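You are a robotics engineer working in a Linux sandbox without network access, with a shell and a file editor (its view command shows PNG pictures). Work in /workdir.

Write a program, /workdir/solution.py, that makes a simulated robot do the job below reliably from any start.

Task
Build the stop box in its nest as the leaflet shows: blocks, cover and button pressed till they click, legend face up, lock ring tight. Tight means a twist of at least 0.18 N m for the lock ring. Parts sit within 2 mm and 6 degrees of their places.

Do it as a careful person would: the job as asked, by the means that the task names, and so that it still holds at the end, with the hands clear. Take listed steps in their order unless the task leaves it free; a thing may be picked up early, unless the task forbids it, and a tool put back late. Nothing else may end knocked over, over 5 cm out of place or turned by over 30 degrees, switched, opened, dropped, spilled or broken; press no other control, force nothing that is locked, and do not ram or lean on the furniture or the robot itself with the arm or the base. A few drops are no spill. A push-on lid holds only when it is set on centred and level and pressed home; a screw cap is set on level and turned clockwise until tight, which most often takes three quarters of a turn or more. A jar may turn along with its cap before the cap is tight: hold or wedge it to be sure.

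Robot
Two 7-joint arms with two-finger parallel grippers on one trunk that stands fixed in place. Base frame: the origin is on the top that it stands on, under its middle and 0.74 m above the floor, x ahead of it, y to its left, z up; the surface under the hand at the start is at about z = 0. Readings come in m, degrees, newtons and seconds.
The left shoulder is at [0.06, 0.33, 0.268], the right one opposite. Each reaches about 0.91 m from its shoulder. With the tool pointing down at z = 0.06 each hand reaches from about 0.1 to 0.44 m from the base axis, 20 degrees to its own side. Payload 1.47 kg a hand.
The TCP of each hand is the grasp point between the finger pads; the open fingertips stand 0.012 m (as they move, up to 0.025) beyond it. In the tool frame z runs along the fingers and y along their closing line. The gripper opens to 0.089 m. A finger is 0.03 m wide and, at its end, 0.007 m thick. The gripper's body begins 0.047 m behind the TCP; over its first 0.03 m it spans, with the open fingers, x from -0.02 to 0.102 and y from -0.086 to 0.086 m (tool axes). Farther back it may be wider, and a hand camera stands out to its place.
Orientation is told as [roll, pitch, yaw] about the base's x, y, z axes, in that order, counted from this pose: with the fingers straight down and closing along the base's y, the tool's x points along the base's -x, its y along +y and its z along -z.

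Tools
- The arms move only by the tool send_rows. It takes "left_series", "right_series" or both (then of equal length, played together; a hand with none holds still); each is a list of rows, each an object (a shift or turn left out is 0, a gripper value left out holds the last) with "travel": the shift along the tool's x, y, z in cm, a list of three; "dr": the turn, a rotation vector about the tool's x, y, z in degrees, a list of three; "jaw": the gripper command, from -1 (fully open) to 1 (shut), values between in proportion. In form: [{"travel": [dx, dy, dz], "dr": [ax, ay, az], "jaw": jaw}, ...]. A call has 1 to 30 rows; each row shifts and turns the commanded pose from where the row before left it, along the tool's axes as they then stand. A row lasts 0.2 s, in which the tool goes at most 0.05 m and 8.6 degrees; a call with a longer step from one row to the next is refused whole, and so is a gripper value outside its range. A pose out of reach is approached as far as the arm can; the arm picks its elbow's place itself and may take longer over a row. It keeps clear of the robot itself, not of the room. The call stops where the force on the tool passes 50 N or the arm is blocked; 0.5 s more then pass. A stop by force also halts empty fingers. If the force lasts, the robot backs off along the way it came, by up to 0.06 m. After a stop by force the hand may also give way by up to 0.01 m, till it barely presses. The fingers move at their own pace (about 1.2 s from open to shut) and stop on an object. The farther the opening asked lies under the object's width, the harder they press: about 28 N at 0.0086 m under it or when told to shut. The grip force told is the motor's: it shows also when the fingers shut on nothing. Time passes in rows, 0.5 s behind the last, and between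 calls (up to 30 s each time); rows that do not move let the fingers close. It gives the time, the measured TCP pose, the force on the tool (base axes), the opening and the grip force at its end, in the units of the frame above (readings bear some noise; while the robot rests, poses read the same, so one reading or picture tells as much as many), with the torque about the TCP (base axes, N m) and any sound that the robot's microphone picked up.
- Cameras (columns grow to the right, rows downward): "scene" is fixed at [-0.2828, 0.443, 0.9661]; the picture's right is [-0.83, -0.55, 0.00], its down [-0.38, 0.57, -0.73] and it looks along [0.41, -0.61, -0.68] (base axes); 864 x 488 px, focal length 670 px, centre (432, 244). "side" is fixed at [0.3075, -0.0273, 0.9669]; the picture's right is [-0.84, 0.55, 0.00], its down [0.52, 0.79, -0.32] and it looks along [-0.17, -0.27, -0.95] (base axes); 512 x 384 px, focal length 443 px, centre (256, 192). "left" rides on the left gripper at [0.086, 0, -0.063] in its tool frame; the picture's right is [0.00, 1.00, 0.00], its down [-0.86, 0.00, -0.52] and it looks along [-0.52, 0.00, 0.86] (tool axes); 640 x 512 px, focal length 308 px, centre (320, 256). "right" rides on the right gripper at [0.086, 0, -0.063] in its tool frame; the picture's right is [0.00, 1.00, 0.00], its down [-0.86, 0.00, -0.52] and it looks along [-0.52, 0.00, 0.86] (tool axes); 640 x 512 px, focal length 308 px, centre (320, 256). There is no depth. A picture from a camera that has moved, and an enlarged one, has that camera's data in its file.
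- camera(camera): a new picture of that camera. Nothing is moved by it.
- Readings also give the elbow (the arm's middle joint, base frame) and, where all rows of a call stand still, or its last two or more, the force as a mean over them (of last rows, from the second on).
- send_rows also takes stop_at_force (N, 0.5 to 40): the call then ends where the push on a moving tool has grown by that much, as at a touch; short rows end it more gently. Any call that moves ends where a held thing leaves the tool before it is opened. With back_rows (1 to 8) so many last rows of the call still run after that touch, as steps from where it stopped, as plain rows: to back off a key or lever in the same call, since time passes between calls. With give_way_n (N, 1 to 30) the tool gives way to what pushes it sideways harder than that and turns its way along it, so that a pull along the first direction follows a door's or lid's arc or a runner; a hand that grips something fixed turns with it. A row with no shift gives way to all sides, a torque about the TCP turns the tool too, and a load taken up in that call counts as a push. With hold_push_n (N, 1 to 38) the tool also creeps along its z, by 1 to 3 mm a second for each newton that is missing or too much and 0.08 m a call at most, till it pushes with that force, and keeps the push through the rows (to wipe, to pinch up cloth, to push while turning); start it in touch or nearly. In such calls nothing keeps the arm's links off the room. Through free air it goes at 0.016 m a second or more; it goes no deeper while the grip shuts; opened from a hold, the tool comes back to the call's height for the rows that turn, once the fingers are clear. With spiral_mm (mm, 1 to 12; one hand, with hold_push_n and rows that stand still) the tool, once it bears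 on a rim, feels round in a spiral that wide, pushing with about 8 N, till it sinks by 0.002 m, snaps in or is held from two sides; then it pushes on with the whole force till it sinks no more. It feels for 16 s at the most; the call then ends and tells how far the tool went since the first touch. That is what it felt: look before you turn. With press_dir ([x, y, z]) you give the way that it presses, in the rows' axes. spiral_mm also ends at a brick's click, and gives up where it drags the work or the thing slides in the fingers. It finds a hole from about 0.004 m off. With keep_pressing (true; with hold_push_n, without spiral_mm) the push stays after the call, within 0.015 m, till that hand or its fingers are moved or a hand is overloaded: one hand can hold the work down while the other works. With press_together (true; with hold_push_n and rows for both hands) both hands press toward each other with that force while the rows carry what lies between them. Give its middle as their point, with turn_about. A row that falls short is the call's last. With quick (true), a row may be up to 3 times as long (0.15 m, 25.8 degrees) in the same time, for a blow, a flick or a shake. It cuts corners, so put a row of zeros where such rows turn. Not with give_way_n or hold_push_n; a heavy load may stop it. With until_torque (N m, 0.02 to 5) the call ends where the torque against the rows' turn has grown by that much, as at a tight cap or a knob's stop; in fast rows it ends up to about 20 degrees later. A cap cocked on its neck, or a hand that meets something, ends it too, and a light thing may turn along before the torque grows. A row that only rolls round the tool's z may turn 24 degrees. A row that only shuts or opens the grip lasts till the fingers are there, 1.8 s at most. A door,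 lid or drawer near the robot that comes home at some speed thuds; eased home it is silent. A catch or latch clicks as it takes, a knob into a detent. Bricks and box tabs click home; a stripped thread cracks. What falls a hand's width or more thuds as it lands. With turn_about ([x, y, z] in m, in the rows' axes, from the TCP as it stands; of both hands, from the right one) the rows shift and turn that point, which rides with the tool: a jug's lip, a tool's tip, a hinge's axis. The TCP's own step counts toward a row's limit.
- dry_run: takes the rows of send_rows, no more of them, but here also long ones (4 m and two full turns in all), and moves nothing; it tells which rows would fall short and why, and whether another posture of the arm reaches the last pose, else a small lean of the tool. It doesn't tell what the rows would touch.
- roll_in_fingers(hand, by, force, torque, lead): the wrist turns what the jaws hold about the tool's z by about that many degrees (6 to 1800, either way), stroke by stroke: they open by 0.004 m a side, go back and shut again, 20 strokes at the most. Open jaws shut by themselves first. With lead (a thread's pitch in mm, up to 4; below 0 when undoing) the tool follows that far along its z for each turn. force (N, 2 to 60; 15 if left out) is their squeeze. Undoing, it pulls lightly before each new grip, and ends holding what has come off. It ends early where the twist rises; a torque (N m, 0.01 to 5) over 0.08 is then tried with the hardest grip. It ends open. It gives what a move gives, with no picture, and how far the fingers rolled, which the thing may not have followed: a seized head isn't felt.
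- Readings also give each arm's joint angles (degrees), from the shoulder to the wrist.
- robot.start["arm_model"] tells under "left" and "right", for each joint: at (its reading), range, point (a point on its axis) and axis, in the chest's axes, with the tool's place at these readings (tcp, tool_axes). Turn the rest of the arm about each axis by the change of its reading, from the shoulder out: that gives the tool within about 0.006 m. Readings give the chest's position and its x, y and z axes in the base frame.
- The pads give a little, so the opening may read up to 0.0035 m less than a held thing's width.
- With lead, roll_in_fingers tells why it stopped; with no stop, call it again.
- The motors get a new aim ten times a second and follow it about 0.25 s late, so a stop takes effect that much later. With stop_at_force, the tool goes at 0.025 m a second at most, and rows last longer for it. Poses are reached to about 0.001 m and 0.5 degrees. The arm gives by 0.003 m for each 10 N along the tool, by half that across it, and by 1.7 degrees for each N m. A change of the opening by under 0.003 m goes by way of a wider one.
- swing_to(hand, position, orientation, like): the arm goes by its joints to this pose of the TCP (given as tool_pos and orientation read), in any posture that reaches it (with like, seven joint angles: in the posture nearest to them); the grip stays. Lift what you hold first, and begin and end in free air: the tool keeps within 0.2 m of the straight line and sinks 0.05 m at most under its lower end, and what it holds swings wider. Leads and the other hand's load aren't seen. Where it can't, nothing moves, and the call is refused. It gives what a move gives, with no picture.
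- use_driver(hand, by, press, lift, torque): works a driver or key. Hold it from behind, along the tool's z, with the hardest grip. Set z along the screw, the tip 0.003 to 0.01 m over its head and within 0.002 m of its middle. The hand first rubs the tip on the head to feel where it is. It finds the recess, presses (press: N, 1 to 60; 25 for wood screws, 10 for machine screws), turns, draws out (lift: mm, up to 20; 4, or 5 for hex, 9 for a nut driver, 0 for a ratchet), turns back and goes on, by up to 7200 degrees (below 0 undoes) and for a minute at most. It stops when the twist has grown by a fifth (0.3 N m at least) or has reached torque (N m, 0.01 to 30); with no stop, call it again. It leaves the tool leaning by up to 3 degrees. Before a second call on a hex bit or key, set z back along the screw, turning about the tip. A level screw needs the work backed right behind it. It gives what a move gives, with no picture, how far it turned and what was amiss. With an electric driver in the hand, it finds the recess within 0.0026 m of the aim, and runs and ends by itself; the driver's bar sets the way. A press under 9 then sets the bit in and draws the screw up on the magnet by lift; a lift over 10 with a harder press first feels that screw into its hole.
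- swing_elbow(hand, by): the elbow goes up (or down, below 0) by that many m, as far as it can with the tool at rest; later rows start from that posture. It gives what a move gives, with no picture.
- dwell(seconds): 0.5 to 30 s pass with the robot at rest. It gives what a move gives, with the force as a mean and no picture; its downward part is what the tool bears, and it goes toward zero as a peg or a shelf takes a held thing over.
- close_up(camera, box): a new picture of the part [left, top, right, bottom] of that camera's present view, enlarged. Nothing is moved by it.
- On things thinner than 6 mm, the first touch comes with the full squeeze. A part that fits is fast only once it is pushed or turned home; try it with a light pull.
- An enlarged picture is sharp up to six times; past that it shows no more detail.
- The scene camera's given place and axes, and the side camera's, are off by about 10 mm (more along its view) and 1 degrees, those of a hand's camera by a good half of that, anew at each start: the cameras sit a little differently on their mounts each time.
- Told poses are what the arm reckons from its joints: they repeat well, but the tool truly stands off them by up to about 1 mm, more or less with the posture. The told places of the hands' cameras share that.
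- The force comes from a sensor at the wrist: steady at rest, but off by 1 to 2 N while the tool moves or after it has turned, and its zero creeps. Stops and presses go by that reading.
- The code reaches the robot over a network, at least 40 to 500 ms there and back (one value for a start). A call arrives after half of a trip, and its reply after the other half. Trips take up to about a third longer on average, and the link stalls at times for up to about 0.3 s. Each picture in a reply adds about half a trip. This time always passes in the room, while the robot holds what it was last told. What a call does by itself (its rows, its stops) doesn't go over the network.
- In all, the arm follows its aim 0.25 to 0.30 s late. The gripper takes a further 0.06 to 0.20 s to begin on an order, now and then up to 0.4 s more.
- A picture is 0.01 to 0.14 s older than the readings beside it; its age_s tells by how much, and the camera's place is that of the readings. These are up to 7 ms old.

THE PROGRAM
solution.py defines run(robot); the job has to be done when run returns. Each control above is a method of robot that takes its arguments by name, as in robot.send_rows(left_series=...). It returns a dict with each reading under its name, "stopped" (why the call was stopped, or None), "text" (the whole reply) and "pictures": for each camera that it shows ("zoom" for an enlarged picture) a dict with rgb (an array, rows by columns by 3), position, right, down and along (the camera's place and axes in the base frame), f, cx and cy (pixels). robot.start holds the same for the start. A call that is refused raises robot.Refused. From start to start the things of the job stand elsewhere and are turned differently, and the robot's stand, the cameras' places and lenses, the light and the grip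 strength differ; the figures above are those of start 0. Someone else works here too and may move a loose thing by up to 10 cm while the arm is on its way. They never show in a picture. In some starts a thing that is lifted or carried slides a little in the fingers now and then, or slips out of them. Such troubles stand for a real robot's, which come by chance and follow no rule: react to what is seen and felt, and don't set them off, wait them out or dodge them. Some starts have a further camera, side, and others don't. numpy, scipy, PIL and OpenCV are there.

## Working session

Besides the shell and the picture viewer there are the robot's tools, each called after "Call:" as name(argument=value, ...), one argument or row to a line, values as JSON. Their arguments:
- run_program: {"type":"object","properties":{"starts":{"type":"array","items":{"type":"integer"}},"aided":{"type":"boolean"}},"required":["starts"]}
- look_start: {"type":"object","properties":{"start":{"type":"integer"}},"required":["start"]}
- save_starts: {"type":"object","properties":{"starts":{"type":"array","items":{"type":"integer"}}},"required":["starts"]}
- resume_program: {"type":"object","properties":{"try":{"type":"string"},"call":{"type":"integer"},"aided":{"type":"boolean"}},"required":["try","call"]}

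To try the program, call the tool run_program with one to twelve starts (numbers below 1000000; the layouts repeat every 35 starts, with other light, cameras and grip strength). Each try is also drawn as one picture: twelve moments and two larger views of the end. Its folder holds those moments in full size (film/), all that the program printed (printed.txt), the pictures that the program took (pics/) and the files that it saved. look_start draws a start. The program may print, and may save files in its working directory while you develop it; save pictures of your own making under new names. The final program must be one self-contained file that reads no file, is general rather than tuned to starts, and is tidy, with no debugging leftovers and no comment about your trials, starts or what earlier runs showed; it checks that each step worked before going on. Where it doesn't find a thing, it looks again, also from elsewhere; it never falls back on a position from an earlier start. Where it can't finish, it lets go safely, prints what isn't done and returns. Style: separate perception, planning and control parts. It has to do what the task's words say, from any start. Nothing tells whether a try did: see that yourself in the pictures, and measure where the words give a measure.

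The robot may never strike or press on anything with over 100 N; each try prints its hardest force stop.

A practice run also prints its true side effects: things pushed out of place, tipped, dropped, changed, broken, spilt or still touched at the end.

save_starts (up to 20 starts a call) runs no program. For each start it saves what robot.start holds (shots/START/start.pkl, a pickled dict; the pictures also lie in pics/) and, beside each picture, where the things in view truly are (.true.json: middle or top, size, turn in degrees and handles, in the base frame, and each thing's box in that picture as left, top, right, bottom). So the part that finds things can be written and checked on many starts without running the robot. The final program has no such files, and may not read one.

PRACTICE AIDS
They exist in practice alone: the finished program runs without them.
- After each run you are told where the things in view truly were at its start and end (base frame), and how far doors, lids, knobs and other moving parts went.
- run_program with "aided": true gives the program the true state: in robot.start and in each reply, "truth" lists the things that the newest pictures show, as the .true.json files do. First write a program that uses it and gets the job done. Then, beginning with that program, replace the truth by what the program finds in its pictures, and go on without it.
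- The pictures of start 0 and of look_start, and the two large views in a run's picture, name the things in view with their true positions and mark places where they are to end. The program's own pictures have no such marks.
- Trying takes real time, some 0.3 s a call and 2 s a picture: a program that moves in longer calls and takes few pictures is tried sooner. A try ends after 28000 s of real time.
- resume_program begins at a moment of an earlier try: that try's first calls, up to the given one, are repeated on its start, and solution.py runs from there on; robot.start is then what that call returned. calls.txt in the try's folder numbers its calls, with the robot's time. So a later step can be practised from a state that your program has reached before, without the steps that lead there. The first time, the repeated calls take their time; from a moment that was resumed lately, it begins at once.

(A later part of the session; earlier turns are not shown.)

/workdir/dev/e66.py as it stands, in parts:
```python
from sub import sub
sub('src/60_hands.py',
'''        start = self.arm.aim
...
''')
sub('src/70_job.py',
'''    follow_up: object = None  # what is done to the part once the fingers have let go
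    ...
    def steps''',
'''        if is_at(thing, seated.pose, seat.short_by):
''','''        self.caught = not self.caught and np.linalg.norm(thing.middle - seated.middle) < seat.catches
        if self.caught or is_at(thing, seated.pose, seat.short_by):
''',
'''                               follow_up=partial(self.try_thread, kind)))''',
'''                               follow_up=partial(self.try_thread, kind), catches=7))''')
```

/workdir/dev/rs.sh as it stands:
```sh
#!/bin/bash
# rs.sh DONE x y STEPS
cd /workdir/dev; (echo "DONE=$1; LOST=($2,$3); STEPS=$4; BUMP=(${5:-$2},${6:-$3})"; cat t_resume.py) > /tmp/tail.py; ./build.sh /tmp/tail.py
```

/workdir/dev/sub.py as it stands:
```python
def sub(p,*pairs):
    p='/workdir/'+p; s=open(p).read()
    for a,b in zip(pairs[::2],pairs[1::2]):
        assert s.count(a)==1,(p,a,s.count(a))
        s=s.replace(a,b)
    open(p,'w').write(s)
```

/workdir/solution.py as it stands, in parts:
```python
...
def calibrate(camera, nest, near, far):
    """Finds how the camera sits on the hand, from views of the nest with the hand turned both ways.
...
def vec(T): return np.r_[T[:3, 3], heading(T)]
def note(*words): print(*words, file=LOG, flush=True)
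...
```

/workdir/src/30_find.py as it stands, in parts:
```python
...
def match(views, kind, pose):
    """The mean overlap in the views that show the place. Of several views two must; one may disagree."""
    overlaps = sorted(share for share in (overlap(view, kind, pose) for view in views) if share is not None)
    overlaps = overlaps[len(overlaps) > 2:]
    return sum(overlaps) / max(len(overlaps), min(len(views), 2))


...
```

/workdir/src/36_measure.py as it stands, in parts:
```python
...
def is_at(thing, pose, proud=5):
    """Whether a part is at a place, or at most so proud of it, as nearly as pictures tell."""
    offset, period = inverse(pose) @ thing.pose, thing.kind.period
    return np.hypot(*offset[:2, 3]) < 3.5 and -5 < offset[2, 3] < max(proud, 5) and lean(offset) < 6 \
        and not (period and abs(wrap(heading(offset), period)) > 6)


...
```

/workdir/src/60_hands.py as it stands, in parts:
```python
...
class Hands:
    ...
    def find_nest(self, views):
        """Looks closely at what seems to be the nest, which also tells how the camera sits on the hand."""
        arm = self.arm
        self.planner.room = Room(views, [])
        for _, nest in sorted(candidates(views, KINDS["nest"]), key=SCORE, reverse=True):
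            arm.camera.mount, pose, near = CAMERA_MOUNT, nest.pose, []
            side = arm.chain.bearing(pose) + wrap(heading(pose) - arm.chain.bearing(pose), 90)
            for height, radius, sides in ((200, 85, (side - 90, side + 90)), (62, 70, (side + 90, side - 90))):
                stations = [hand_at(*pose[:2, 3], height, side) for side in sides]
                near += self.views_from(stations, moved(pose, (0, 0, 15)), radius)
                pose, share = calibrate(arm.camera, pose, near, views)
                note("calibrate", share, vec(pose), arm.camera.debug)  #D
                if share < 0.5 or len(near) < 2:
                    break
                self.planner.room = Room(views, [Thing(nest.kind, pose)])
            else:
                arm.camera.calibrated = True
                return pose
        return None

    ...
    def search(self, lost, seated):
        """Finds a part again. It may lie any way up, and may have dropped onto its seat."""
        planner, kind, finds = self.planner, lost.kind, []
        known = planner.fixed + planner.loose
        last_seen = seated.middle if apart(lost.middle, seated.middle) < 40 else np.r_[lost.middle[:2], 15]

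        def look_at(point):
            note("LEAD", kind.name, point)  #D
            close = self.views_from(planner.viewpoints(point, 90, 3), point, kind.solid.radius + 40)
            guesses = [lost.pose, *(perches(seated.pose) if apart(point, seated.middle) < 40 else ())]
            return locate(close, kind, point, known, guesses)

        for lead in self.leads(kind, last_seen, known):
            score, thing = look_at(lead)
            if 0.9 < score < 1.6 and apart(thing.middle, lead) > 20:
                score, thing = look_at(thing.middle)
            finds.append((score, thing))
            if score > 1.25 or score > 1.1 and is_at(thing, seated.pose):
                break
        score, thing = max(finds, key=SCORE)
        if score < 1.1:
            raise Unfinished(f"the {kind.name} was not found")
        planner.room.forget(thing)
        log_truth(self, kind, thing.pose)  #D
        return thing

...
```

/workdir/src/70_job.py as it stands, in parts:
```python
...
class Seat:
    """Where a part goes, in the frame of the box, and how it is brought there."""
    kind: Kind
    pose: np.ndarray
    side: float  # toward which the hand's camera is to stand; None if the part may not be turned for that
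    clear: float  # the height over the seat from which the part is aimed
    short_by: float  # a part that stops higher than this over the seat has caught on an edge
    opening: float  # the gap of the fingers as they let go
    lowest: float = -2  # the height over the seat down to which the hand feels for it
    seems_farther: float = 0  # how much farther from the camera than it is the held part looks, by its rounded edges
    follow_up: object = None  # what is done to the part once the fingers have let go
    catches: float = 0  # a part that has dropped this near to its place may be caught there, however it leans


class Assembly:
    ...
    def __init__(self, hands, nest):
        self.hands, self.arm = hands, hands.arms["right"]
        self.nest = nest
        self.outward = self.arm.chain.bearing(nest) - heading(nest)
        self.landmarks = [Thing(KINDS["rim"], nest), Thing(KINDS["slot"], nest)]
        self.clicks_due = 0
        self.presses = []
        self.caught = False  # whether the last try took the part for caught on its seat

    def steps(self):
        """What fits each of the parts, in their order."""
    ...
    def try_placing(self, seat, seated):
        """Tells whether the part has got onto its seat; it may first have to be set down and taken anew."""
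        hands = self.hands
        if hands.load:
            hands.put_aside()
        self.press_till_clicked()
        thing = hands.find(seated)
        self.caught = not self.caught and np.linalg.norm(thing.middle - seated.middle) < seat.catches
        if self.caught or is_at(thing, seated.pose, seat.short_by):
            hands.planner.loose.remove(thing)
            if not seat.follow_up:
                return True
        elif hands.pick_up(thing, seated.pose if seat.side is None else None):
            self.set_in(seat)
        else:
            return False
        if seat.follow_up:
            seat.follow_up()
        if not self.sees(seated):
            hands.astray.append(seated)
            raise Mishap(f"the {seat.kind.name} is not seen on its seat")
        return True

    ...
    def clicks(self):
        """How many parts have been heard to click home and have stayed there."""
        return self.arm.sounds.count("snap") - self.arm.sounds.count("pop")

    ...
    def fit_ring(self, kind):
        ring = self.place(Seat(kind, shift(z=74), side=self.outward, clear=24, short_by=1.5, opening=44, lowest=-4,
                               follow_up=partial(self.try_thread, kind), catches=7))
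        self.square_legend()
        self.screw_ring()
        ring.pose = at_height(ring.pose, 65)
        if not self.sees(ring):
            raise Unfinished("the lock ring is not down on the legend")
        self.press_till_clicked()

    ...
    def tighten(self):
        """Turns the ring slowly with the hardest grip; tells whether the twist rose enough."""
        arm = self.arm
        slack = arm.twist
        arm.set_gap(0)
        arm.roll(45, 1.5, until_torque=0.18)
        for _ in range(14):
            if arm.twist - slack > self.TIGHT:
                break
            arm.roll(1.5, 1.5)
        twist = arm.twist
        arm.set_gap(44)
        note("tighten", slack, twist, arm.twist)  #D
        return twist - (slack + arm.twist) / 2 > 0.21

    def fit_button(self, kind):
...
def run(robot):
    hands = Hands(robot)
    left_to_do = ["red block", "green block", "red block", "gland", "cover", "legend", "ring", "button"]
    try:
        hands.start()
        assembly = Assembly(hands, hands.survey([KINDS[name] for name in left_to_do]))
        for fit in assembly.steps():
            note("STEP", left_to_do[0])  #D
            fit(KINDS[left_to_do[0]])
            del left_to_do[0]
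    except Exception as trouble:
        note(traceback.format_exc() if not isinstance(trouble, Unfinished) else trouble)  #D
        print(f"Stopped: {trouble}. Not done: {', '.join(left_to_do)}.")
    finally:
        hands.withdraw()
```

View /workdir/runs/075_start27/film.png

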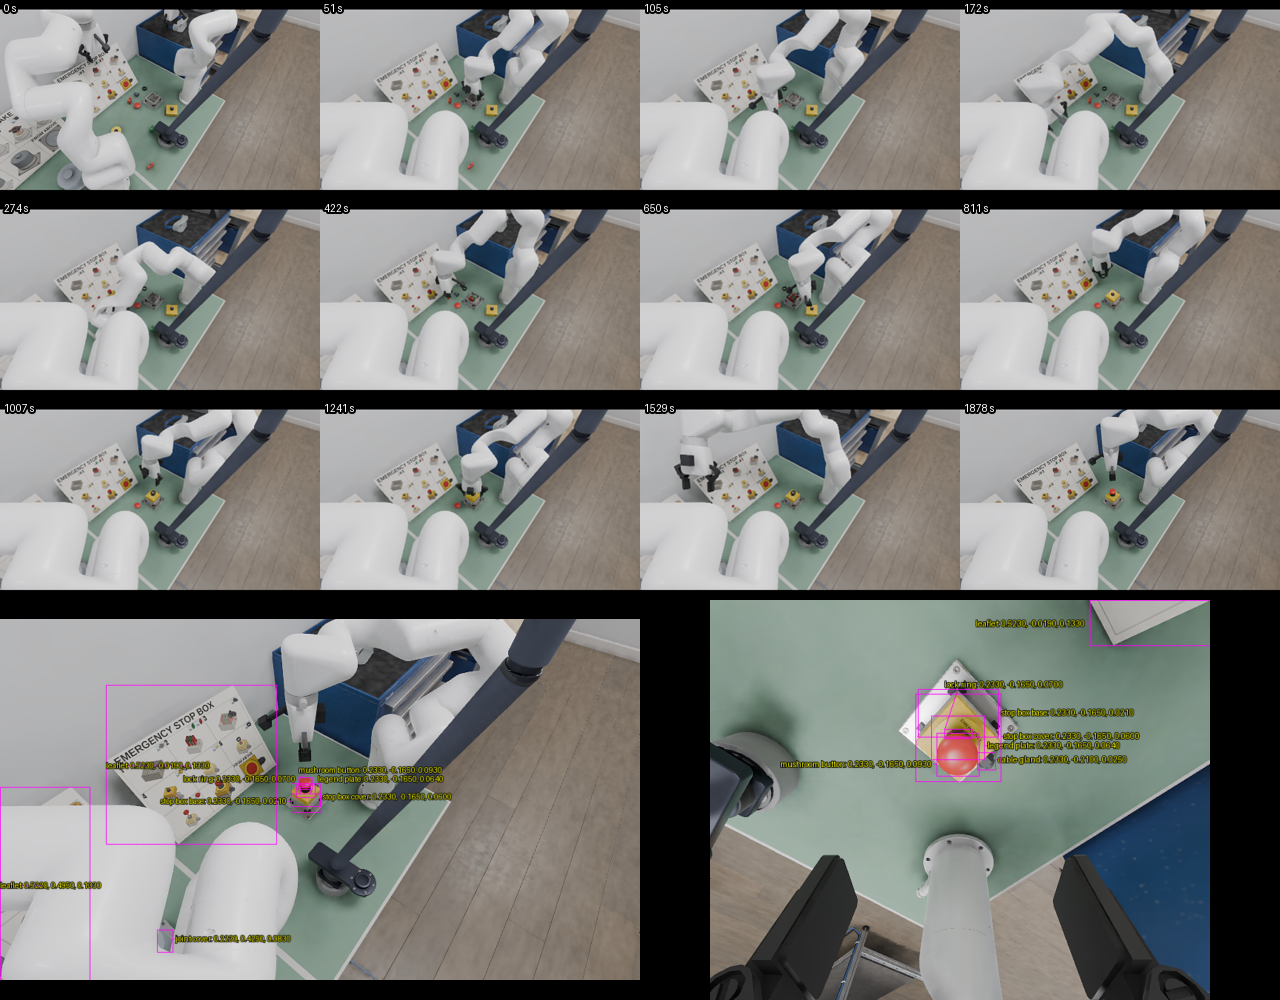

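```bash
cd /workdir; grep -n "^GRASP ring" -A32 runs/075_start27/log.txt | grep -v "option\|view" | cut -c1-190 | head -40; grep -n "^MISHAP\|^press\|^truth ring\|^tighten" runs/075_start27/log.txt
python3 - <<'E'
import re,glob
import numpy as np
seat={'legend':63.5,'button':93,'cover':52,'gland':25,'block':32}
for f in sorted(glob.glob('runs/0[5-7]*/log.txt')):
    L=open(f).read().split('\n'); nest=None; out=[]
    for i,l in enumerate(L):
        if l.startswith('calibrate'):
            m=re.search(r'\[(.*?)\]',l); nest=np.array(m.group(1).split(),float)[:2]
        m=re.match(r'locate (.*?) (\S+) flat (\S+) \[(.*?)\] lean (\S+)',l)
        if m and nest is not None and m.group(1)!='ring':
            p=np.array(m.group(4).split(),float); k=m.group(1).split()[-1]
            d=np.hypot(*(p[:2]-nest)); s=float(m.group(2))
            if d<(50 if k=='gland' else 25 if k=='block' else 10) and abs(p[2]-seat[k])<12 and 1.0<s<1.3:
                t=next((x for x in L[i:i+900] if x.startswith('truth '+m.group(1))),'')
                print(f[5:17],m.group(1),s,round(d,1),round(p[2]),m.group(5),t[:90])
E
```

```text
1220:GRASP ring right [ 233.54 -168.34   76.15  142.13] lean 28 tool [ 224.62 -165.5   104.87  -20.53] tilt 1 32.8 48.8 False cost 24
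1221-    1651.2 r send_ 1 [283.8 221.8 235.5 -30. ] F [ 0.1  0.  -0.4] tz 0.02 gap 48.8 0.0 J [24  1 86 80]
1222-    1653.7 r swing 0 [ 224.4 -167.1  159.5  -20.6] F [-0.3  0.  -0.2] tz -0.03 gap 48.8 0.0 J [-49  -3 168  67]
1223-    1657.8 r dwell 0 [ 224.4 -166.7  159.8  -20.6] F [-0.1  0.2 -0.2] tz -0.01 gap 48.8 0.0 J [-49  -3 167  67]
1224-    1658.7 r send_ 1 [ 224.4 -166.7  159.8  -20.6] F [-0.1  0.  -0.2] tz -0.02 gap 48.8 0.0 J [-49  -3 167  67]
1225-    1661.9 r send_ 13 [ 224.7 -165.4  104.6  -20.6] F [-0.1 -0.2  0.2] tz -0.01 gap 48.8 0.1 J [-41  -3 173  66]
1226-    1663.2 r send_ 1 [ 224.7 -165.5  104.2  -20.6] F [0.4 0.  0.2] tz -0.02 gap 32.8 24.6 J [-41  -3 173  66]
1227-    1664.9 r send_ 1 [ 224.4 -165.5  107.4  -20.6] F [ 0.3  0.2 -2.1] tz -0.01 gap 32.8 24.7 J [-42  -2 173  66]
1228-    1666.5 r dwell 0 [ 224.5 -165.5  107.4  -20.6] F [ 0.3  0.  -2.1] tz -0.02 gap 32.8 24.7 J [-42  -2 173  66]
1229-HEAVY 1.8 1.0875000000000001
1230-    1667.3 r send_ 1 [ 224.4 -165.6  109.2  -20.6] F [ 0.1  0.  -2.2] tz -0.01 gap 32.8 24.3 J [-42  -2 173  66]
1231-    1668.9 r dwell 0 [ 224.4 -165.6  109.2  -20.6] F [ 0.1  0.1 -2.2] tz -0.01 gap 32.8 25.4 J [-42  -2 173  66]
1232-NOT FREE
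1233-    1670.3 r send_ 4 [ 224.7 -165.5  104.9  -20.6] F [ 0.2  0.  -1.8] tz 0.0 gap 32.8 24.7 J [-41  -2 173  66]
1234-    1672.4 r send_ 1 [ 224.7 -165.5  104.8  -20.6] F [0.2 0.  0.3] tz 0.0 gap 48.8 0.1 J [-41  -2 173  66]
1235-    1673.9 r send_ 4 [ 224.1 -166.   159.7  -20.6] F [0.1 0.  0. ] tz 0.0 gap 48.8 0.0 J [-49  -3 167  67]
1236-MISHAP the fingers did not get hold of the ring
1237-LEAD ring [ 232.99 -164.77   79.  ]
1238-    1676.1 r send_ 1 [ 224.1 -165.9  159.9  -20.6] F [-0.1  0.   0.3] tz 0.0 gap 88.7 0.1 J [-49  -3 167  67]
1239-    1678.4 r swing 0 [ 233.1 -152.3  167.8  -90.1] F [ 0.   0.  -0.1] tz -0.01 gap 88.7 0.0 J [-37   3 158 141]
1241-    1681.8 r swing 0 [ 222.2 -170.9  167.8   30.2] F [0.1 0.3 0.3] tz -0.01 gap 88.7 0.0 J [-60  -6 172  22]
1243-    1685.7 r swing 0 [ 243.8 -171.2  167.9  149.9] F [ 0.  -0.2  0.2] tz -0.02 gap 88.7 0.1 J [ -41   -1  162 -119]
394:truth ring err [-0.73  0.49  0.35] yaw -70.8 tilt 6 lean 5.8 [0.073, 0.088]
403:press 2 at 2.0
407:truth ring err [ 0.99  3.23 -1.  ] yaw -70.9 tilt 5 lean 0.0 [0.074, 0.086]
409:MISHAP the ring is not seen on its seat
1217:truth ring err [-0.69  0.42  0.56] yaw 161.1 tilt 5 lean 28.1 [0.074, 0.086]
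1236:MISHAP the fingers did not get hold of the ring
1274:truth ring err [-0.57 -0.37  0.09] yaw -71.9 tilt 0 lean 0.5 [0.074, 0.084]
1283:press 2 at 0.3
1287:truth ring err [-0.01  0.23  0.  ] yaw -71.9 tilt 0 lean 0.0 [0.074, 0.084]
1374:tighten 0.01 0.27 -0.01
1377:truth ring err [-0.01  0.23  0.  ] yaw -63.9 tilt 0 lean 0.0 [0.065, 0.075]
1417:press 2 at 0.4
070_start261 legend 1.26 0.5 63 1.1 
074_start15/ legend 1.16 0.8 63 1.8 truth legend err [ 0.55 -0.53 -0.78] yaw 0.0 tilt 0 lean 1.8 [0.062, 0.065]
```

```bash
cd /workdir/dev; cat > e67.py <<'E'
from sub import sub
sub('src/70_job.py',
'''    catches: float = 0  # a part that has dropped this near to its place may be caught there, however it leans
''','',
'''        self.caught = False  # whether the last try took the part for caught on its seat
''','',
'''        self.caught = not self.caught and np.linalg.norm(thing.middle - seated.middle) < seat.catches
        if self.caught or is_at(thing, seated.pose, seat.short_by):
''','''        if is_at(thing, seated.pose, seat.short_by):
''',
'''follow_up=partial(self.try_thread, kind), catches=7))''','''follow_up=partial(self.try_thread, kind)))''')
sub('src/60_hands.py',
'''score > 1.1 and is_at(thing, seated.pose):''','''score > 1.1 and np.linalg.norm(thing.middle - seated.middle) < 9:''')
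E
PYTHONPATH=.:$PYTHONPATH python3 e67.py; ./rs.sh 6 233 -165 2; grep -n "np.mean(\|\.mean(" ../src/*.py | cut -c1-170
```

```text
../src/00_head.py:99:    inward = np.sign(corners.mean(0) - corners) * chamfer
../src/20_view.py:21:    return firsts[row:row + 2].mean(), seconds[column:column + 2].mean()
../src/20_view.py:46:        bright = bright - (np.median(bright[likely]) if likely.any() else bright.mean())
../src/20_view.py:128:        return Edges(points[seen], pixels[seen], normals[seen], outline[seen], seen.mean() if len(seen) else 0)
../src/20_view.py:159:    profile = sample(view.smooth, edges.pixels[:, None, None] + across + beside).mean(2) @ channels.T
../src/20_view.py:221:        shares.append(np.mean(target[3] & (np.abs(target[2]) < 0.35 * target[4] + 0.5)) if target else 0.0)
../src/30_find.py:41:            if np.mean(np.isin(view.colours[window][grown(own, 7) & ~grown(own, 3)], (TABLE, SHADE))) > 0.3:
../src/36_measure.py:37:    return plate(values) @ side, np.mean(shares[:len(near)])
../src/36_measure.py:81:        scores = sum(edge_contrasts(view, Thing(kind, turned), shifts, 0.7).mean(1) for view in views)
../src/36_measure.py:116:    start = shift(*shifts[np.argmax(contrasts.mean(1) - 0.03 * (shifts ** 2).sum(1))]) @ nest
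../src/37_locate.py:85:    centre = shift(*kind.solid.cloud[len(kind.solid.corners):].mean(0))
../src/37_locate.py:88:        return np.mean([cutout.overlap(pose) for cutout in cutouts])
../src/37_locate.py:118:    return np.mean(shares), place(values)
../src/37_locate.py:161:            totals[index] += np.mean(seen * (sample(dark, view.project(moved(pose, points))[None])[0] - 0.4))
../src/45_plan.py:50:    wanted, middle = np.degrees(np.arctan2(-x, -z)), np.mean(TILT_LIMITS)
../src/45_plan.py:166:            hold = np.mean(np.clip(depth / 3, 0, 1)) * max(1, np.prod(faces.size) / 250)
../src/45_plan.py:198:        if self.room.buries(moved(tool, boxes.mean(1))):
../src/45_plan.py:243:                  key=lambda way: np.log(np.minimum(walls.query(own[:, :2] + way)[0], 14) + 0.1).mean())
../src/45_plan.py:295:            return 50 * min(spread, 0.6) - np.mean([option[0] for option in choice])
```

Call:
resume_program(
  try="074_start27",
  call=678,
  aided=true,
)

```text
start 27: the program ran to its end; ended at 1799 s after 765 calls; force stops 0; side effects: none; picture: runs/076_start27/film.png
truly, at the start (base frame, m): cable gland middle [0.352, -0.132, 0.01], turned 5.0 degrees; legend plate middle [0.258, 0.14, 0.018], turned -90.0 degrees; stop box cover middle [0.084, -0.166, 0.031], turned -146.0 degrees; lock ring middle [0.342, -0.207, 0.005], turned -93.0 degrees; mushroom button middle [0.28, -0.065, 0.014], turned -7.0 degrees; red contact block middle [0.342, -0.063, 0.022], turned 30.0 degrees; green contact block middle [0.103, 0.005, 0.022], turned 18.0 degrees; red contact block middle [-0.019, 0.169, 0.022], turned -12.0 degrees; safety goggles middle [0.418, -0.68, 0.257], turned -80.0 degrees; leaflet middle [0.523, -0.019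, 0.133], turned -93.0 degrees; top tool cabinet drawer middle [0.316, -0.83, 0.123], slid to 0.0 (shut 0.0, open 0.375); stop box base middle [0.233, -0.165, 0.021], turned -90.0 degrees; second tool cabinet drawer middle [0.316, -0.83, 0.015], slid to 0.0 (shut 0.0, open 0.375)
truly, at the end (base frame, m): cable gland middle [0.233, -0.209, 0.025], turned -90.0 degrees; legend plate middle [0.233, -0.164, 0.064], turned -91.0 degrees; stop box cover middle [0.233, -0.165, 0.06], turned 180.0 degrees; lock ring middle [0.233, -0.165, 0.07], turned -87.0 degrees; mushroom button middle [0.233, -0.165, 0.093], turned 115.0 degrees; stop box base middle [0.233, -0.165, 0.021], turned -90.0 degrees; joint cover middle [0.223, 0.425, 0.083], turned -90.0 degrees; leaflet middle [0.523, -0.019, 0.133], turned -93.0 degrees; leaflet middle [0.522, 0.495, 0.133], turned -90.0 degrees
truly, parts that move: top tool cabinet drawer slides from 0 (shut) to 375 (open) mm: 0 at the start, 0 to 0 on the way, 0 at the end; second tool cabinet drawer slides from 0 (shut) to 375 (open) mm: 0 at the start, 0 to 0 on the way, 0 at the end
  return _methods._mean(a, axis=axis, dtype=dtype,
  ret = ret.dtype.type(ret / rcount)
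Trying again: the button slipped out of the fingers.
Trying again: the button slipped out of the fingers.
Trying again: the button slipped out of the fingers.
Trying again: the fingers did not get hold of the button.
Trying again: the button slipped out of the fingers.
Trying again: the button slipped out of the fingers.
```

```bash
cd /workdir; grep -n "^STEP\|^MISHAP\|^GRASP\|^truth\|^locate\|^PUT\|^NOT FREE\|^HEAVY\|^tighten\|^SLIP\|^FAULT" runs/076_start27/log.txt | cut -c1-200
```

```text
56:STEP ring
93:locate ring 1.18 flat 0.11 [ 231.25 -167.85   79.14] lean 29.3 0.0
94:truth ring err [-0.75  0.15 -0.86] yaw 49.2 tilt 6 lean 29.3 [0.073, 0.088]
97:GRASP ring right [ 230.14 -170.03   74.78   30.2 ] lean 29 tool [ 234.5  -161.65  103.63   63.56] tilt 0 32.8 48.8 False cost 23
114:PUT ASIDE [ 320.17 -304.08    4.62  -70.05] lean 0 False
149:locate ring 1.66 flat 1.63 [ 322.31 -305.84    4.35] lean 0.8 0.0
150:truth ring err [ 0.32  0.21 -0.  ] yaw 18.2 tilt 0 lean 0.0 [0.0, 0.01]
153:GRASP ring right [ 322.32 -305.79   -0.   -106.79] lean 0 tool [ 322.32 -305.79   26.44   -1.79] tilt 0 32.8 47.8 True cost -16
161:truth ring err [ 0.35  0.17 -0.  ] yaw 18.2 tilt 0 lean 0.0 [0.0, 0.01]
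178:truth ring err [-0.37  0.71 -0.45] yaw 19.0 tilt 0 lean 0.4 [0.093, 0.104]
193:truth ring err [-0.08  0.12  0.  ] yaw -10.9 tilt 0 lean 0.0 [0.074, 0.084]
281:tighten 0.01 0.28 0.0
284:truth ring err [-0.08  0.12  0.  ] yaw -1.9 tilt 0 lean 0.0 [0.065, 0.075]
286:STEP button
287:GRASP button right [279.79 -64.61   0.     0.  ] lean 0 tool [279.79 -64.61  32.87  60.  ] tilt 0 39.6 54.6 True cost -16
295:truth button err [-0.38 -0.36 -0.  ] yaw 7.0 tilt 0 lean 0.0 [0.0, 0.028]
304:SLIPPED button
305:MISHAP the button slipped out of the fingers
343:locate button 1.70 flat 1.43 [254.11 -91.81  13.14] lean 170.3 180.0
344:truth button err [-0.7  -1.24 -1.  ] yaw 133.3 tilt 169 lean 180.0 [-0.004, 0.034]
346:GRASP button right [254.3  -92.24  28.    91.28] lean 180 tool [254.07 -82.13  27.82  91.28] tilt 31 39.6 55.6 False cost 76
365:SLIPPED button
366:MISHAP the button slipped out of the fingers
404:locate button 0.00 flat 0.00 [256.31 -46.17 135.39] lean 95.1 90.0
445:locate button 1.75 flat 1.40 [ 399.12 -198.42   12.32] lean 178.9 180.0
446:truth button err [ 0.12  0.58 -1.68] yaw 23.2 tilt 180 lean 178.9 [0.0, 0.028]
448:GRASP button right [ 398.91 -198.25   26.32  -14.79] lean 179 tool [ 387.55 -201.33   26.91 -164.57] tilt 15 39.6 55.6 False cost 94
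466:PUT ASIDE [277.57  39.87  20.58 135.83] lean 93 False
505:locate button 1.74 flat 1.63 [287.74  46.15  19.12] lean 90.2 90.0
506:truth button err [-0.27  0.16  0.2 ] yaw 89.1 tilt 90 lean 90.0 [-0.008, 0.048]
508:GRASP button right [ 276.9    37.29   20.2  -140.93] lean 90 tool [293.82  51.14  38.36  39.31] tilt 15 39.6 55.6 False cost 18
525:PUT ASIDE [303.16  47.61   3.5   39.81] lean 3 False
564:locate button 1.92 flat 1.92 [303.57  48.44  13.98] lean 1.7 0.0
565:truth button err [-0.44  0.49  0.  ] yaw -95.4 tilt 0 lean 0.0 [0.0, 0.028]
567:GRASP button right [303.56  48.49   0.     0.61] lean 0 tool [303.56  48.49  32.87  60.61] tilt 0 39.6 54.6 True cost -16
575:truth button err [-0.71  0.2  -0.  ] yaw -95.4 tilt 0 lean 0.0 [0.0, 0.028]
585:SLIPPED button
586:MISHAP the button slipped out of the fingers
624:locate button 1.81 flat 1.38 [339.78  92.66  12.34] lean 179.0 180.0
625:truth button err [-0.22  0.66 -1.66] yaw 119.7 tilt 180 lean 179.0 [0.0, 0.028]
627:GRASP button right [339.89  92.87  26.34 -54.29] lean 179 tool [334.18  80.23  24.49  65.67] tilt 62 39.6 55.6 False cost 71
637:MISHAP the fingers did not get hold of the button
676:locate button 1.80 flat 1.55 [339.24  92.05  12.43] lean 179.0 180.0
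677:truth button err [-0.92  0.1  -0.  ] yaw 119.7 tilt 180 lean 180.0 [0.0, 0.028]
679:GRASP button right [339.08  92.1   28.   -54.31] lean 180 tool [339.08  92.1   26.37 110.69] tilt 0 39.6 55.6 False cost 71
698:SLIPPED button
699:MISHAP the button slipped out of the fingers
737:locate button 1.78 flat 1.53 [250.53 -73.52  12.46] lean 178.9 180.0
738:truth button err [-0.64 -0.3  -0.01] yaw -123.5 tilt 180 lean 180.0 [0.0, 0.028]
740:GRASP button right [250.36 -73.3   27.99 -97.5 ] lean 180 tool [251.68 -63.27  27.82  82.5 ] tilt 31 39.6 55.6 False cost 74
758:SLIPPED button
759:MISHAP the button slipped out of the fingers
797:locate button 1.64 flat 1.61 [213.63  11.76  19.83] lean 175.4 180.0
798:truth button err [-1.09  0.5  -0.  ] yaw 100.9 tilt 180 lean 180.0 [0.0, 0.028]
800:GRASP button right [213.91  11.5   28.    -0.1 ] lean 180 tool [210.72   5.98  27.27  59.9 ] tilt 45 39.6 55.6 False cost 74
821:PUT ASIDE [ 219.08  -24.55   23.01 -122.65] lean 103 False
860:locate button 1.76 flat 1.55 [213.03 -16.    18.77] lean 90.5 90.0
861:truth button err [-0.16 -0.06  0.2 ] yaw 88.8 tilt 90 lean 90.0 [-0.003, 0.043]
863:GRASP button right [223.6  -25.02  20.2  -41.19] lean 90 tool [209.8   -7.41  37.74 144.2 ] tilt 21 39.6 55.6 False cost 15
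882:PUT ASIDE [319.58 -47.11   4.57 -54.82] lean 3 False
921:locate button 1.93 flat 1.93 [319.33 -46.58  13.65] lean 0.8 0.0
922:truth button err [ 0.34  0.44 -0.  ] yaw -115.0 tilt 0 lean 0.0 [0.0, 0.028]
924:GRASP button right [319.34 -46.56  -0.     0.  ] lean 0 tool [319.34 -46.56  32.86  45.  ] tilt 0 39.6 54.6 True cost -16
932:truth button err [-0.12  0.28 -0.  ] yaw -115.0 tilt 0 lean 0.0 [0.0, 0.028]
947:truth button err [-0.13  0.72  0.21] yaw -114.9 tilt 0 lean 0.2 [0.104, 0.132]
956:truth button err [-0.08  0.12  0.  ] yaw 155.1 tilt 0 lean 0.0 [0.079, 0.107]
966:truth button err [-0.08  0.12  0.  ] yaw 155.1 tilt 0 lean 0.0 [0.079, 0.107]
```

View /workdir/runs/076_start27/film.png

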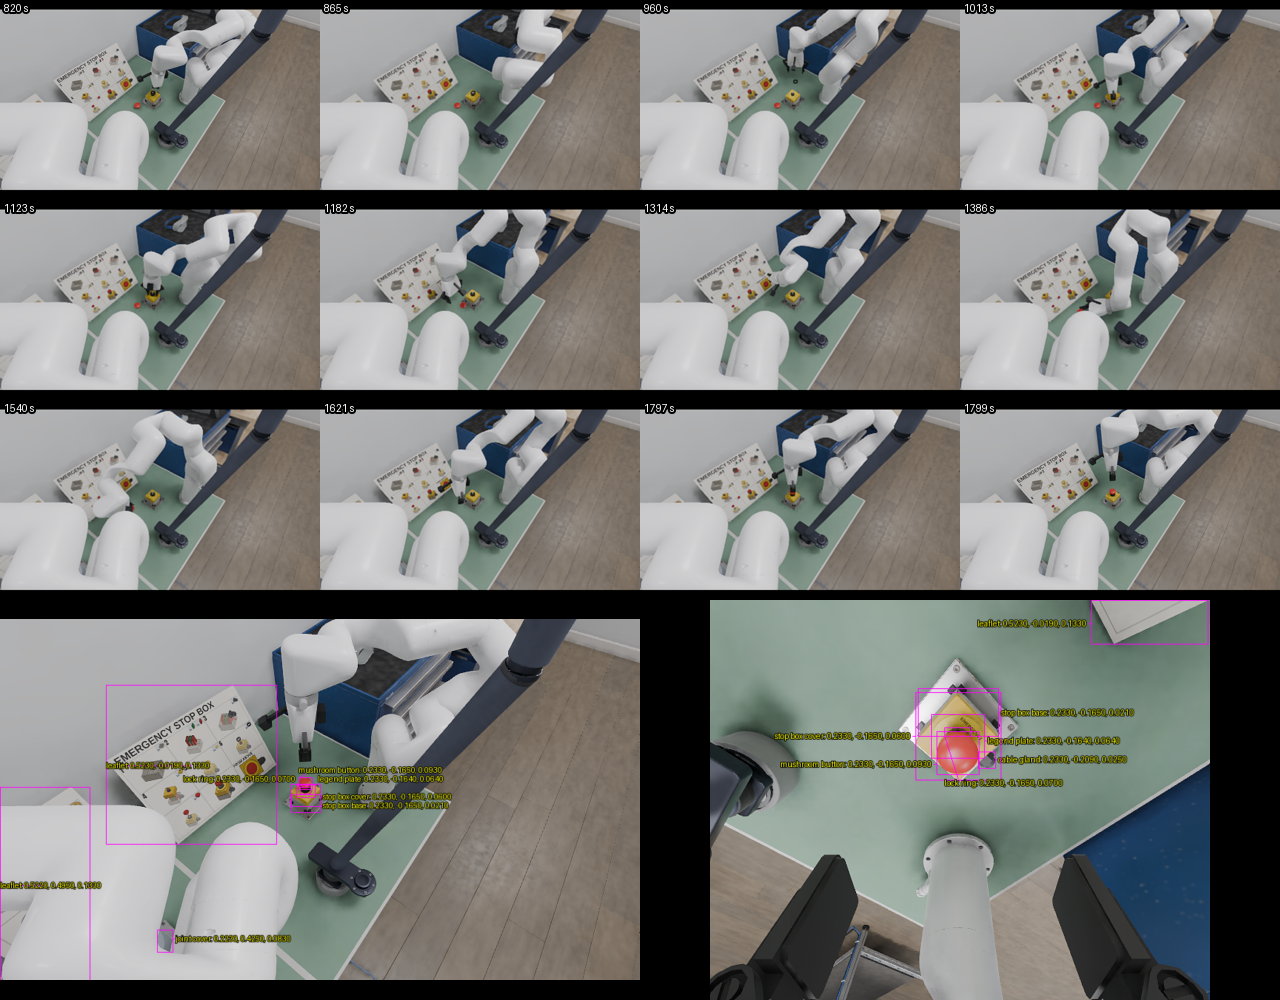

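```bash
cd /workdir; grep -n "^SLIPPED" -B9 runs/076_start27/log.txt | grep -v "view\|option" | cut -c1-230; echo; for f in runs/0[4-7]*/log.txt; do n=$(grep -c "^SLIPPED" $f); k=$(grep -c "^FAULT" $f); [ $((n-k)) -gt 1 ] && echo "$f slips $n faults $k: $(grep '^SLIPPED' $f | cut -d' ' -f2- | tr '\n' ',')"; done
```

```text
295-truth button err [-0.38 -0.36 -0.  ] yaw 7.0 tilt 0 lean 0.0 [0.0, 0.028]
296-    1149.4 r dwell 0 [279.4 -65.6  88.4  60. ] F [ 0.2  0.2 -0.1] tz -0.01 gap 54.8 0.0 J [-10   2 153 -10]
297-    1150.3 r send_ 1 [279.4 -65.6  88.4  60. ] F [ 0.  -0.2  0. ] tz 0.0 gap 54.8 0.1 J [-10   2 153 -10]
298-    1153.5 r send_ 13 [279.8 -65.7  33.3  60. ] F [-0.3  0.1  0.3] tz 0.0 gap 54.8 0.1 J [  1   2 155  -9]
299-    1155.0 r send_ 1 [279.8 -65.7  33.2  60. ] F [-0.1  0.1  0.4] tz 0.01 gap 40.0 24.6 J [  1   2 155  -9]
300-    1156.3 r send_ 3 [279.8 -65.9  38.   60. ] F [ 0.1 -0.2 -0.4] tz 0.0 gap 40.0 24.0 J [  0   2 155  -9]
301-    1157.9 r send_ 4 [279.7 -65.8  88.1  59.9] F [ 0.1 -0.1 -0.5] tz -0.01 gap 29.5 0.1 J [-10   3 153 -10]
302-    1159.4 r send_ 1 [279.7 -65.8  88.   59.9] F [-0.3 -0.1 -0.2] tz -0.01 gap 0.0 22.9 J [-10   3 153 -10]
303-    1160.8 r send_ 1 [279.7 -65.8  88.   59.9] F [-0.1  0.  -0.4] tz -0.01 gap 44.0 0.1 J [-10   3 153 -10]
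304:SLIPPED button
--
356-    1211.8 r send_ 5 [253.2 -45.8  82.5  91.5] F [ 0.2  0.2 -0.1] tz -0.02 gap 40.0 24.5 J [ 11   2 129 -18]
357-    1214.0 r send_ 3 [253.3 -45.8 150.5  91.5] F [ 0.3  0.4 -0.1] tz -0.03 gap 40.0 24.8 J [  4   3 126 -20]
358-refused 2 [247.72 -17.65 150.   -60.  ] [ 83.66  30.98  -0.   106.54 -36.07 106.83 155.28]
359-    1216.7 r swing 0 [250.7 -40.5 143.   16.6] F [-0.4  0.3 -0.5] tz -0.01 gap 40.0 24.3 J [ 18   2 116  68]
360-refused 1 [247.72 -17.65 150.   -60.  ] [ 83.66  30.98  -0.   106.54 -36.07 106.83 155.28]
361-    1218.9 r swing 0 [251.4 -31.7 145.1  -1.8] F [0.2 0.1 0. ] tz -0.12 gap 30.0 0.0 J [ 24   2 111 112] heard: thud stopped (right hand): the held thing left the tool; the commanded pose is now the measured one
362-refused 0 [247.72 -17.65 150.   -60.  ] [ 83.66  30.98  -0.   106.54 -36.07 106.83 155.28]
363-    1220.5 r send_ 1 [251.4 -31.7 145.1  -1.8] F [-0.1  0.3 -0.1] tz -0.08 gap 0.0 23.2 J [ 24   2 111 112]
364-    1222.2 r send_ 1 [251.4 -31.7 145.1  -1.8] F [-0.1  0.2  0.1] tz -0.08 gap 44.0 0.0 J [ 24   2 111 112]
365:SLIPPED button
--
576-    1430.5 r dwell 0 [303.6  48.7  87.9  60.7] F [ 0.4 -0.5  0.2] tz 0.1 gap 54.8 0.0 J [  9   0 132  -3]
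577-    1431.4 r send_ 1 [303.6  48.7  87.9  60.7] F [ 0.2 -0.4  0. ] tz 0.11 gap 54.8 0.0 J [  9   0 132  -3]
578-    1434.6 r send_ 13 [303.7  48.5  32.7  60.7] F [-0.1  0.2  0.4] tz 0.0 gap 54.8 0.1 J [ 16   0 133  -3]
579-    1436.1 r send_ 1 [303.7  48.5  32.9  60.7] F [-0.1  0.   0.7] tz 0.0 gap 39.3 22.7 J [ 16   0 133  -3]
580-    1437.4 r send_ 3 [303.4  48.1  38.   60.7] F [ 0.1 -0.2 -0.6] tz 0.0 gap 39.3 22.5 J [ 16   0 133  -3]
581-    1439.0 r send_ 4 [303.5  49.   88.1  60.7] F [-0.1 -0.1 -0.3] tz 0.0 gap 39.3 22.6 J [  9   1 132  -3]
582-    1440.4 r send_ 3 [303.6  48.8 149.8  60.7] F [-0.1 -0.1 -0.3] tz -0.01 gap 30.0 0.1 J [  2   1 128  -3]
583-    1441.8 r send_ 1 [303.8  48.7 149.9  60.7] F [-0.1 -0.1 -0.4] tz 0.0 gap 0.0 22.4 J [  2   1 128  -3]
584-    1443.5 r send_ 1 [303.8  48.8 149.8  60.7] F [ 0.2 -0.1 -0.4] tz -0.01 gap 43.5 0.0 J [  2   1 128  -3]
585:SLIPPED button
--
689-    1531.5 r send_ 4 [338.5  92.3  81.9 110.7] F [ 0.   0.1 -0.4] tz 0.0 gap 39.5 23.1 J [ 18   1 119 -54]
690-    1536.5 r send_ 3 [339.1  92.7 150.  110.7] F [ 0.1  0.2 -0.4] tz -0.01 gap 39.5 23.1 J [ 12   2 116 -54]
691-refused 2 [233.87 -37.37 150.   -60.  ] [ 84.84  27.75   0.   111.73 -34.67 105.68 157.13]
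692-    1539.6 r swing 0 [253.5  14.8 105.3  24.5] F [ 0.2  0.3 -0.1] tz -0.01 gap 39.5 23.5 J [ 20   0 113  51]
693-    1542.5 r swing 0 [233.8 -36.9 149.7 -60.2] F [-0.5  0.6 -0.6] tz -0.08 gap 39.5 23.1 J [ 28  -1 112 157]
694-    1544.0 r send_ 4 [234.  -37.3  70.  -60. ] F [-0.2  0.5 -0.7] tz -0.11 gap 39.5 23.4 J [ 38  -1 110 162]
695-    1546.7 r send_ 8 [234.  -36.8  33.4 -60. ] F [-0.1  0.1  0. ] tz 0.0 gap 30.0 0.0 J [ 43   0 109 164] stopped in row 8 (right hand): the held thing left the tool; the commanded pose is now the measured one
696-    1548.1 r send_ 1 [234.  -36.9  33.4 -60. ] F [-0.1  0.2  0. ] tz 0.0 gap 0.0 22.7 J [ 43   0 109 164]
697-    1549.8 r send_ 1 [234.  -36.9  33.3 -60. ] F [ 0.  -0.1 -0.1] tz 0.0 gap 43.2 0.1 J [ 43   0 109 164]
698:SLIPPED button
--
749-    1593.8 r send_ 3 [251.7 -63.2  32.3  82.7] F [-0.1  0.1 -0.3] tz 0.0 gap 39.3 23.5 J [ 17   1 132 -12]
750-    1595.5 r send_ 5 [256.2 -27.4  82.9  82.8] F [ 0.  -0.2 -0.5] tz 0.0 gap 39.3 23.8 J [ 15   3 123 -13]
751-    1599.3 r send_ 3 [256.1 -27.8 150.3  82.7] F [ 0.2  0.4 -0.4] tz -0.02 gap 39.3 24.4 J [  8   3 120 -15]
752-refused 2 [247.75 -33.71 150.   -60.  ] [ 83.34  28.5    0.   110.6  -36.1  105.43 156.07]
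753-    1602.0 r swing 0 [248.4 -42.8 139.3  12.4] F [ 0.   0.5 -0.3] tz -0.05 gap 39.3 23.4 J [ 19   4 115  71]
754-    1604.5 r swing 0 [248.  -33.8 150.  -59.6] F [-0.6  0.4 -0.7] tz -0.09 gap 39.3 24.0 J [ 29  -1 111 156]
755-    1606.0 r send_ 4 [248.3 -33.4  72.1 -59.6] F [-0.4  0.7 -0.3] tz -0.13 gap 29.5 0.0 J [ 39  -1 109 160]
756-    1607.5 r send_ 1 [248.3 -33.7  72.1 -59.5] F [-0.5  0.5 -0.1] tz -0.12 gap 0.0 22.8 J [ 39  -1 109 160]
757-    1609.2 r send_ 1 [248.2 -33.7  72.1 -59.5] F [-0.2  0.2 -0.5] tz -0.12 gap 43.5 0.0 J [ 39  -1 109 160]
758:SLIPPED button

runs/040_start107/log.txt slips 2 faults 0: red block,red block,
runs/047_start179/log.txt slips 8 faults 5: green block,gland,cover,cover,legend,legend,legend,ring,
runs/047_start181/log.txt slips 8 faults 5: red block,green block,gland,gland,cover,cover,legend,legend,
runs/051_start193/log.txt slips 7 faults 4: red block,red block,gland,gland,ring,ring,ring,
runs/061_start230/log.txt slips 8 faults 4: red block,green block,gland,gland,ring,ring,ring,ring,
runs/061_start233/log.txt slips 8 faults 4: red block,red block,red block,red block,green block,green block,green block,ring,
runs/068_start239/log.txt slips 3 faults 0: red block,red block,ring,
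runs/068_start246/log.txt slips 2 faults 0: red block,gland,
runs/069_start254/log.txt slips 2 faults 0: red block,red block,
runs/070_start261/log.txt slips 3 faults 0: red block,red block,legend,
runs/070_start269/log.txt slips 2 faults 0: red block,red block,
runs/071_start242/log.txt slips 2 faults 0: red block,cover,
runs/071_start246/log.txt slips 4 faults 0: gland,gland,gland,cover,
runs/071_start267/log.txt slips 5 faults 0: green block,gland,gland,gland,ring,
runs/074_start27/log.txt slips 5 faults 3: red block,red block,gland,cover,ring,
runs/076_start27/log.txt slips 5 faults 0: button,button,button,button,button,
```

```bash
cd /workdir; grep -l "Mean of empty" runs/*/printed.txt; sed -n 1,99p src/30_find.py; sed -n 1,60p src/36_measure.py
```

```text
runs/075_start27/printed.txt
runs/076_start27/printed.txt
# ======================================================================================
# Perception: finding things by their colour and outline
# ======================================================================================

LEAST_MATCH = 0.52


def overlap(view, kind, pose):
    """How well a thing's silhouette agrees with the patch of its colour, from 0 to 1; None if hidden."""
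    middle = moved(pose, kind.solid.middle)
    scale, pixel = view.scale(middle), view.project(middle)
    if not view.inside(pixel):
        return None
    half = int(1.5 * scale * kind.solid.radius) + 5
    corner = pixel.astype(int) - half
    colours = cv2.warpAffine(view.colours, np.c_[np.eye(2), -corner], (2 * half, 2 * half),
                             flags=cv2.INTER_NEAREST, borderValue=HIDDEN)
    shape = view.silhouette(kind.solid, pose, corner, colours.shape)
    seen, own = shape & (colours != HIDDEN), np.any([colours == colour for colour in kind.colours], axis=0)
    if seen.sum() < 0.7 * shape.sum():
        return None
    return (own & seen).sum() / (seen | own & grown(shape, 2 + 0.25 * half)).sum()


def match(views, kind, pose):
    """The mean overlap in the views that show the place. Of several views two must; one may disagree."""
    overlaps = sorted(share for share in (overlap(view, kind, pose) for view in views) if share is not None)
    overlaps = overlaps[len(overlaps) > 2:]
    return sum(overlaps) / max(len(overlaps), min(len(views), 2))


def patches(view, kind):
    """The middles of the patches of a kind's colour that have a fitting size and lie on the table."""
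    _, patch, boxes, middles = cv2.connectedComponentsWithStats(np.isin(view.colours, kind.colours).view(np.uint8))
    for index in np.flatnonzero(boxes[1:, 4] > 25) + 1:
        across = 2 * kind.solid.radius * view.scale(view.on_level(middles[index], 10))
        if 0.3 < boxes[index, 2:4].max() / across < 1.5:
            left, top, width, height = boxes[index, :4]
            window = np.s_[max(top - 8, 0):top + height + 8, max(left - 8, 0):left + width + 8]
            own = patch[window] == index
            if np.mean(np.isin(view.colours[window][grown(own, 7) & ~grown(own, 3)], (TABLE, SHADE))) > 0.3:
                yield middles[index]


def settle(views, kind, pose):
    """Turns and shifts a thing on the table to where it matches the views best."""
    def altered(x, y, angle):
        middle = moved(pose, kind.solid.middle)
        return shift(*middle + (x, y, 0)) @ turn(z=angle) @ shift(*-middle) @ pose

    period = kind.period_at(pose)
    best, pose = max(((match(views, kind, altered(0, 0, angle)), altered(0, 0, angle))
                      for angle in np.arange(0, period or 1, 15)), key=SCORE)
    for step in (4, 2, 1):
        steps = step * np.diag([1, 1, 3])[:3 if period else 2]
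        for _ in range(6):
            score, nearby = max(((match(views, kind, altered(*move)), altered(*move)) for move in (*steps, *-steps)),
                                key=SCORE)
            if score <= best:
                break
            best, pose = score, nearby
    return best, pose


def candidates(views, kind):
    """Each place where a thing of this kind may lie, with its match."""
    for support in kind.supports:
        tried, rest = [], shift(z=support)
        middle = moved(rest, kind.solid.middle)
        for view in views:
            for pixel in patches(view, kind):
                place = view.on_level(pixel, middle[2])
                pose = shift(*place - middle) @ rest
                if all(np.linalg.norm(place - other) > 12 for other in tried) and match(views, kind, pose) > 0.15:
                    tried.append(place)
                    score, pose = settle(views, kind, pose)
                    if score > LEAST_MATCH:
                        yield score, Thing(kind, pose)


def find_things(views, wanted, known=()):
    """The best matches for a list of kinds, each at a place of its own, away from the known things."""
    def together(first, second):
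        return apart(first.middle, second.middle) < 22

    places = []
    for score, thing in sorted((pair for kind in dict.fromkeys(wanted) for pair in candidates(views, kind)),
                               key=SCORE, reverse=True):
        if not any(together(thing, other) for other in known):
            place = next((place for place in places if any(together(thing, other) for _, other in place.values())), {})
            if not place:
                places.append(place)
            thing.score = score  #D
            place.setdefault(thing.kind, (score, thing))
    scores = np.array([[place.get(kind, [0])[0] for place in places] for kind in wanted])
    return [places[column][wanted[row]][1] for row, column in zip(*linear_sum_assignment(-scores ** 2))
            if scores[row, column]]


# ======================================================================================
# Perception: exact poses from close views
# ======================================================================================

def calibrate(camera, nest, near, far):
    """Finds how the camera sits on the hand, from views of the nest with the hand turned both ways.

    Returns the pose of the nest, with x toward the slot of the base, and the share of edges met.
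    """
    def mount(values):
        return CAMERA_MOUNT @ motion(values[:6])

    def plate(values):
        return nest @ shift(*values[6:8]) @ turn(z=values[8])

    def base(values):
        return plate(values) @ shift(*values[9:11]) @ turn(z=values[11])

    def sights(views, solid, place, channels, **options):
        return [Sight(view, solid, lambda values, tool=view.tool: inverse(tool @ mount(values)) @ place(values),
                      channels, **options) for view in views]

    spread, values = (5, 5, 8, 0.5, 0.5, 0.5, 15, 15, 5, 0.5, 0.5, 0.5), None
    outlines = sights(near, NEST, plate, HUE) + sights(far, NEST, plate, HUE, slack=2.0)
    for reach in (15, 12, 10, 8, 6, 4, 3, 2, 1.2, 1, 0.7, 0.5, 0.5):
        rims = sights(near, RIM, base, BRIGHTNESS) if reach < 1.5 else []
        values, shares = fit_edges(outlines + rims, spread, [reach], values)
        camera.mount = mount(values)

    def slot_edges(pose):
        seen = [(view, view.edges(SLOT, pose)) for view in near]
        return sum(np.minimum(edge_strengths(view, edges, np.arange(-2, 2.1, 0.5), BRIGHTNESS).max(1), 15).sum()
                   for view, edges in seen if len(edges.points))

    side = max((turn(z=angle) for angle in (0, 90, 180, 270)), key=lambda side: slot_edges(base(values) @ side))
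    camera.debug = values, sorted(slot_edges(base(values) @ turn(z=a)) for a in (0, 90, 180, 270))  #D
    return plate(values) @ side, np.mean(shares[:len(near)])


FIXED = 0.01


def table_spread(kind, pose):
    """How far a fit may move a thing that lies on the table."""
    return 2, 2, FIXED, FIXED, FIXED, 6 if kind.period_at(pose) else FIXED


def fit_pose(view, kind, pose, spread, reaches, frame=None, screens=()):
    """Moves a thing till its edges fit a view; returns the share of them that were met, and its pose.

    spread is how far it is expected to shift along the axes of a frame and to turn about them.
    """
    frame = shift(*moved(pose, kind.solid.middle)) if frame is None else frame
    back, rest = inverse(view.pose) @ frame, inverse(frame) @ pose
    sight = Sight(view, kind.solid, lambda values: back @ motion(values) @ rest, kind.channels, screens)
    values, shares = fit_edges([sight], spread, reaches)
    note("fit", kind.name, values, round(shares[0], 2))  #D
    return shares[0], frame @ motion(values) @ rest
```

```bash
cd /workdir/dev; cat > e68.py <<'E'
from sub import sub
sub('src/60_hands.py',
'''                pose, share = calibrate(arm.camera, pose, near, views)
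                note("calibrate", share, vec(pose), arm.camera.debug)  #D
                if share < 0.5 or len(near) < 2:
''','''                pose, share = calibrate(arm.camera, pose, near, views) if len(near) > 1 else (pose, 0)
                note("calibrate", share, vec(pose), getattr(arm.camera, "debug", None))  #D
                if share < 0.5:
''')
sub('src/70_job.py',
'''        self.presses = []

    def steps''','''        self.presses = []
        self.ring_twist = 0

    def steps''',
'''        return twist - (slack + arm.twist) / 2 > 0.21
''','''        self.ring_twist = twist - (slack + arm.twist) / 2
        return self.ring_twist > 0.21
''',
'''            del left_to_do[0]
''','''            del left_to_do[0]
        print(f"Built: {assembly.clicks()} parts clicked home, and the lock ring took {assembly.ring_twist:.2f} N m.")
''')
E
PYTHONPATH=.:$PYTHONPATH python3 e68.py; ./build.sh final; cd ..; python3 dev/lint.py; awk 'length>120' solution.py | head; wc -l solution.py; grep -n "note(\|log_\|#D\|open(\|pickle\|truth" solution.py; python3 -c "import solution"; cp solution.py dev/final_e68.py
```

```text
unused def run
section spacing 1586
2388 lines
2387 solution.py
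```

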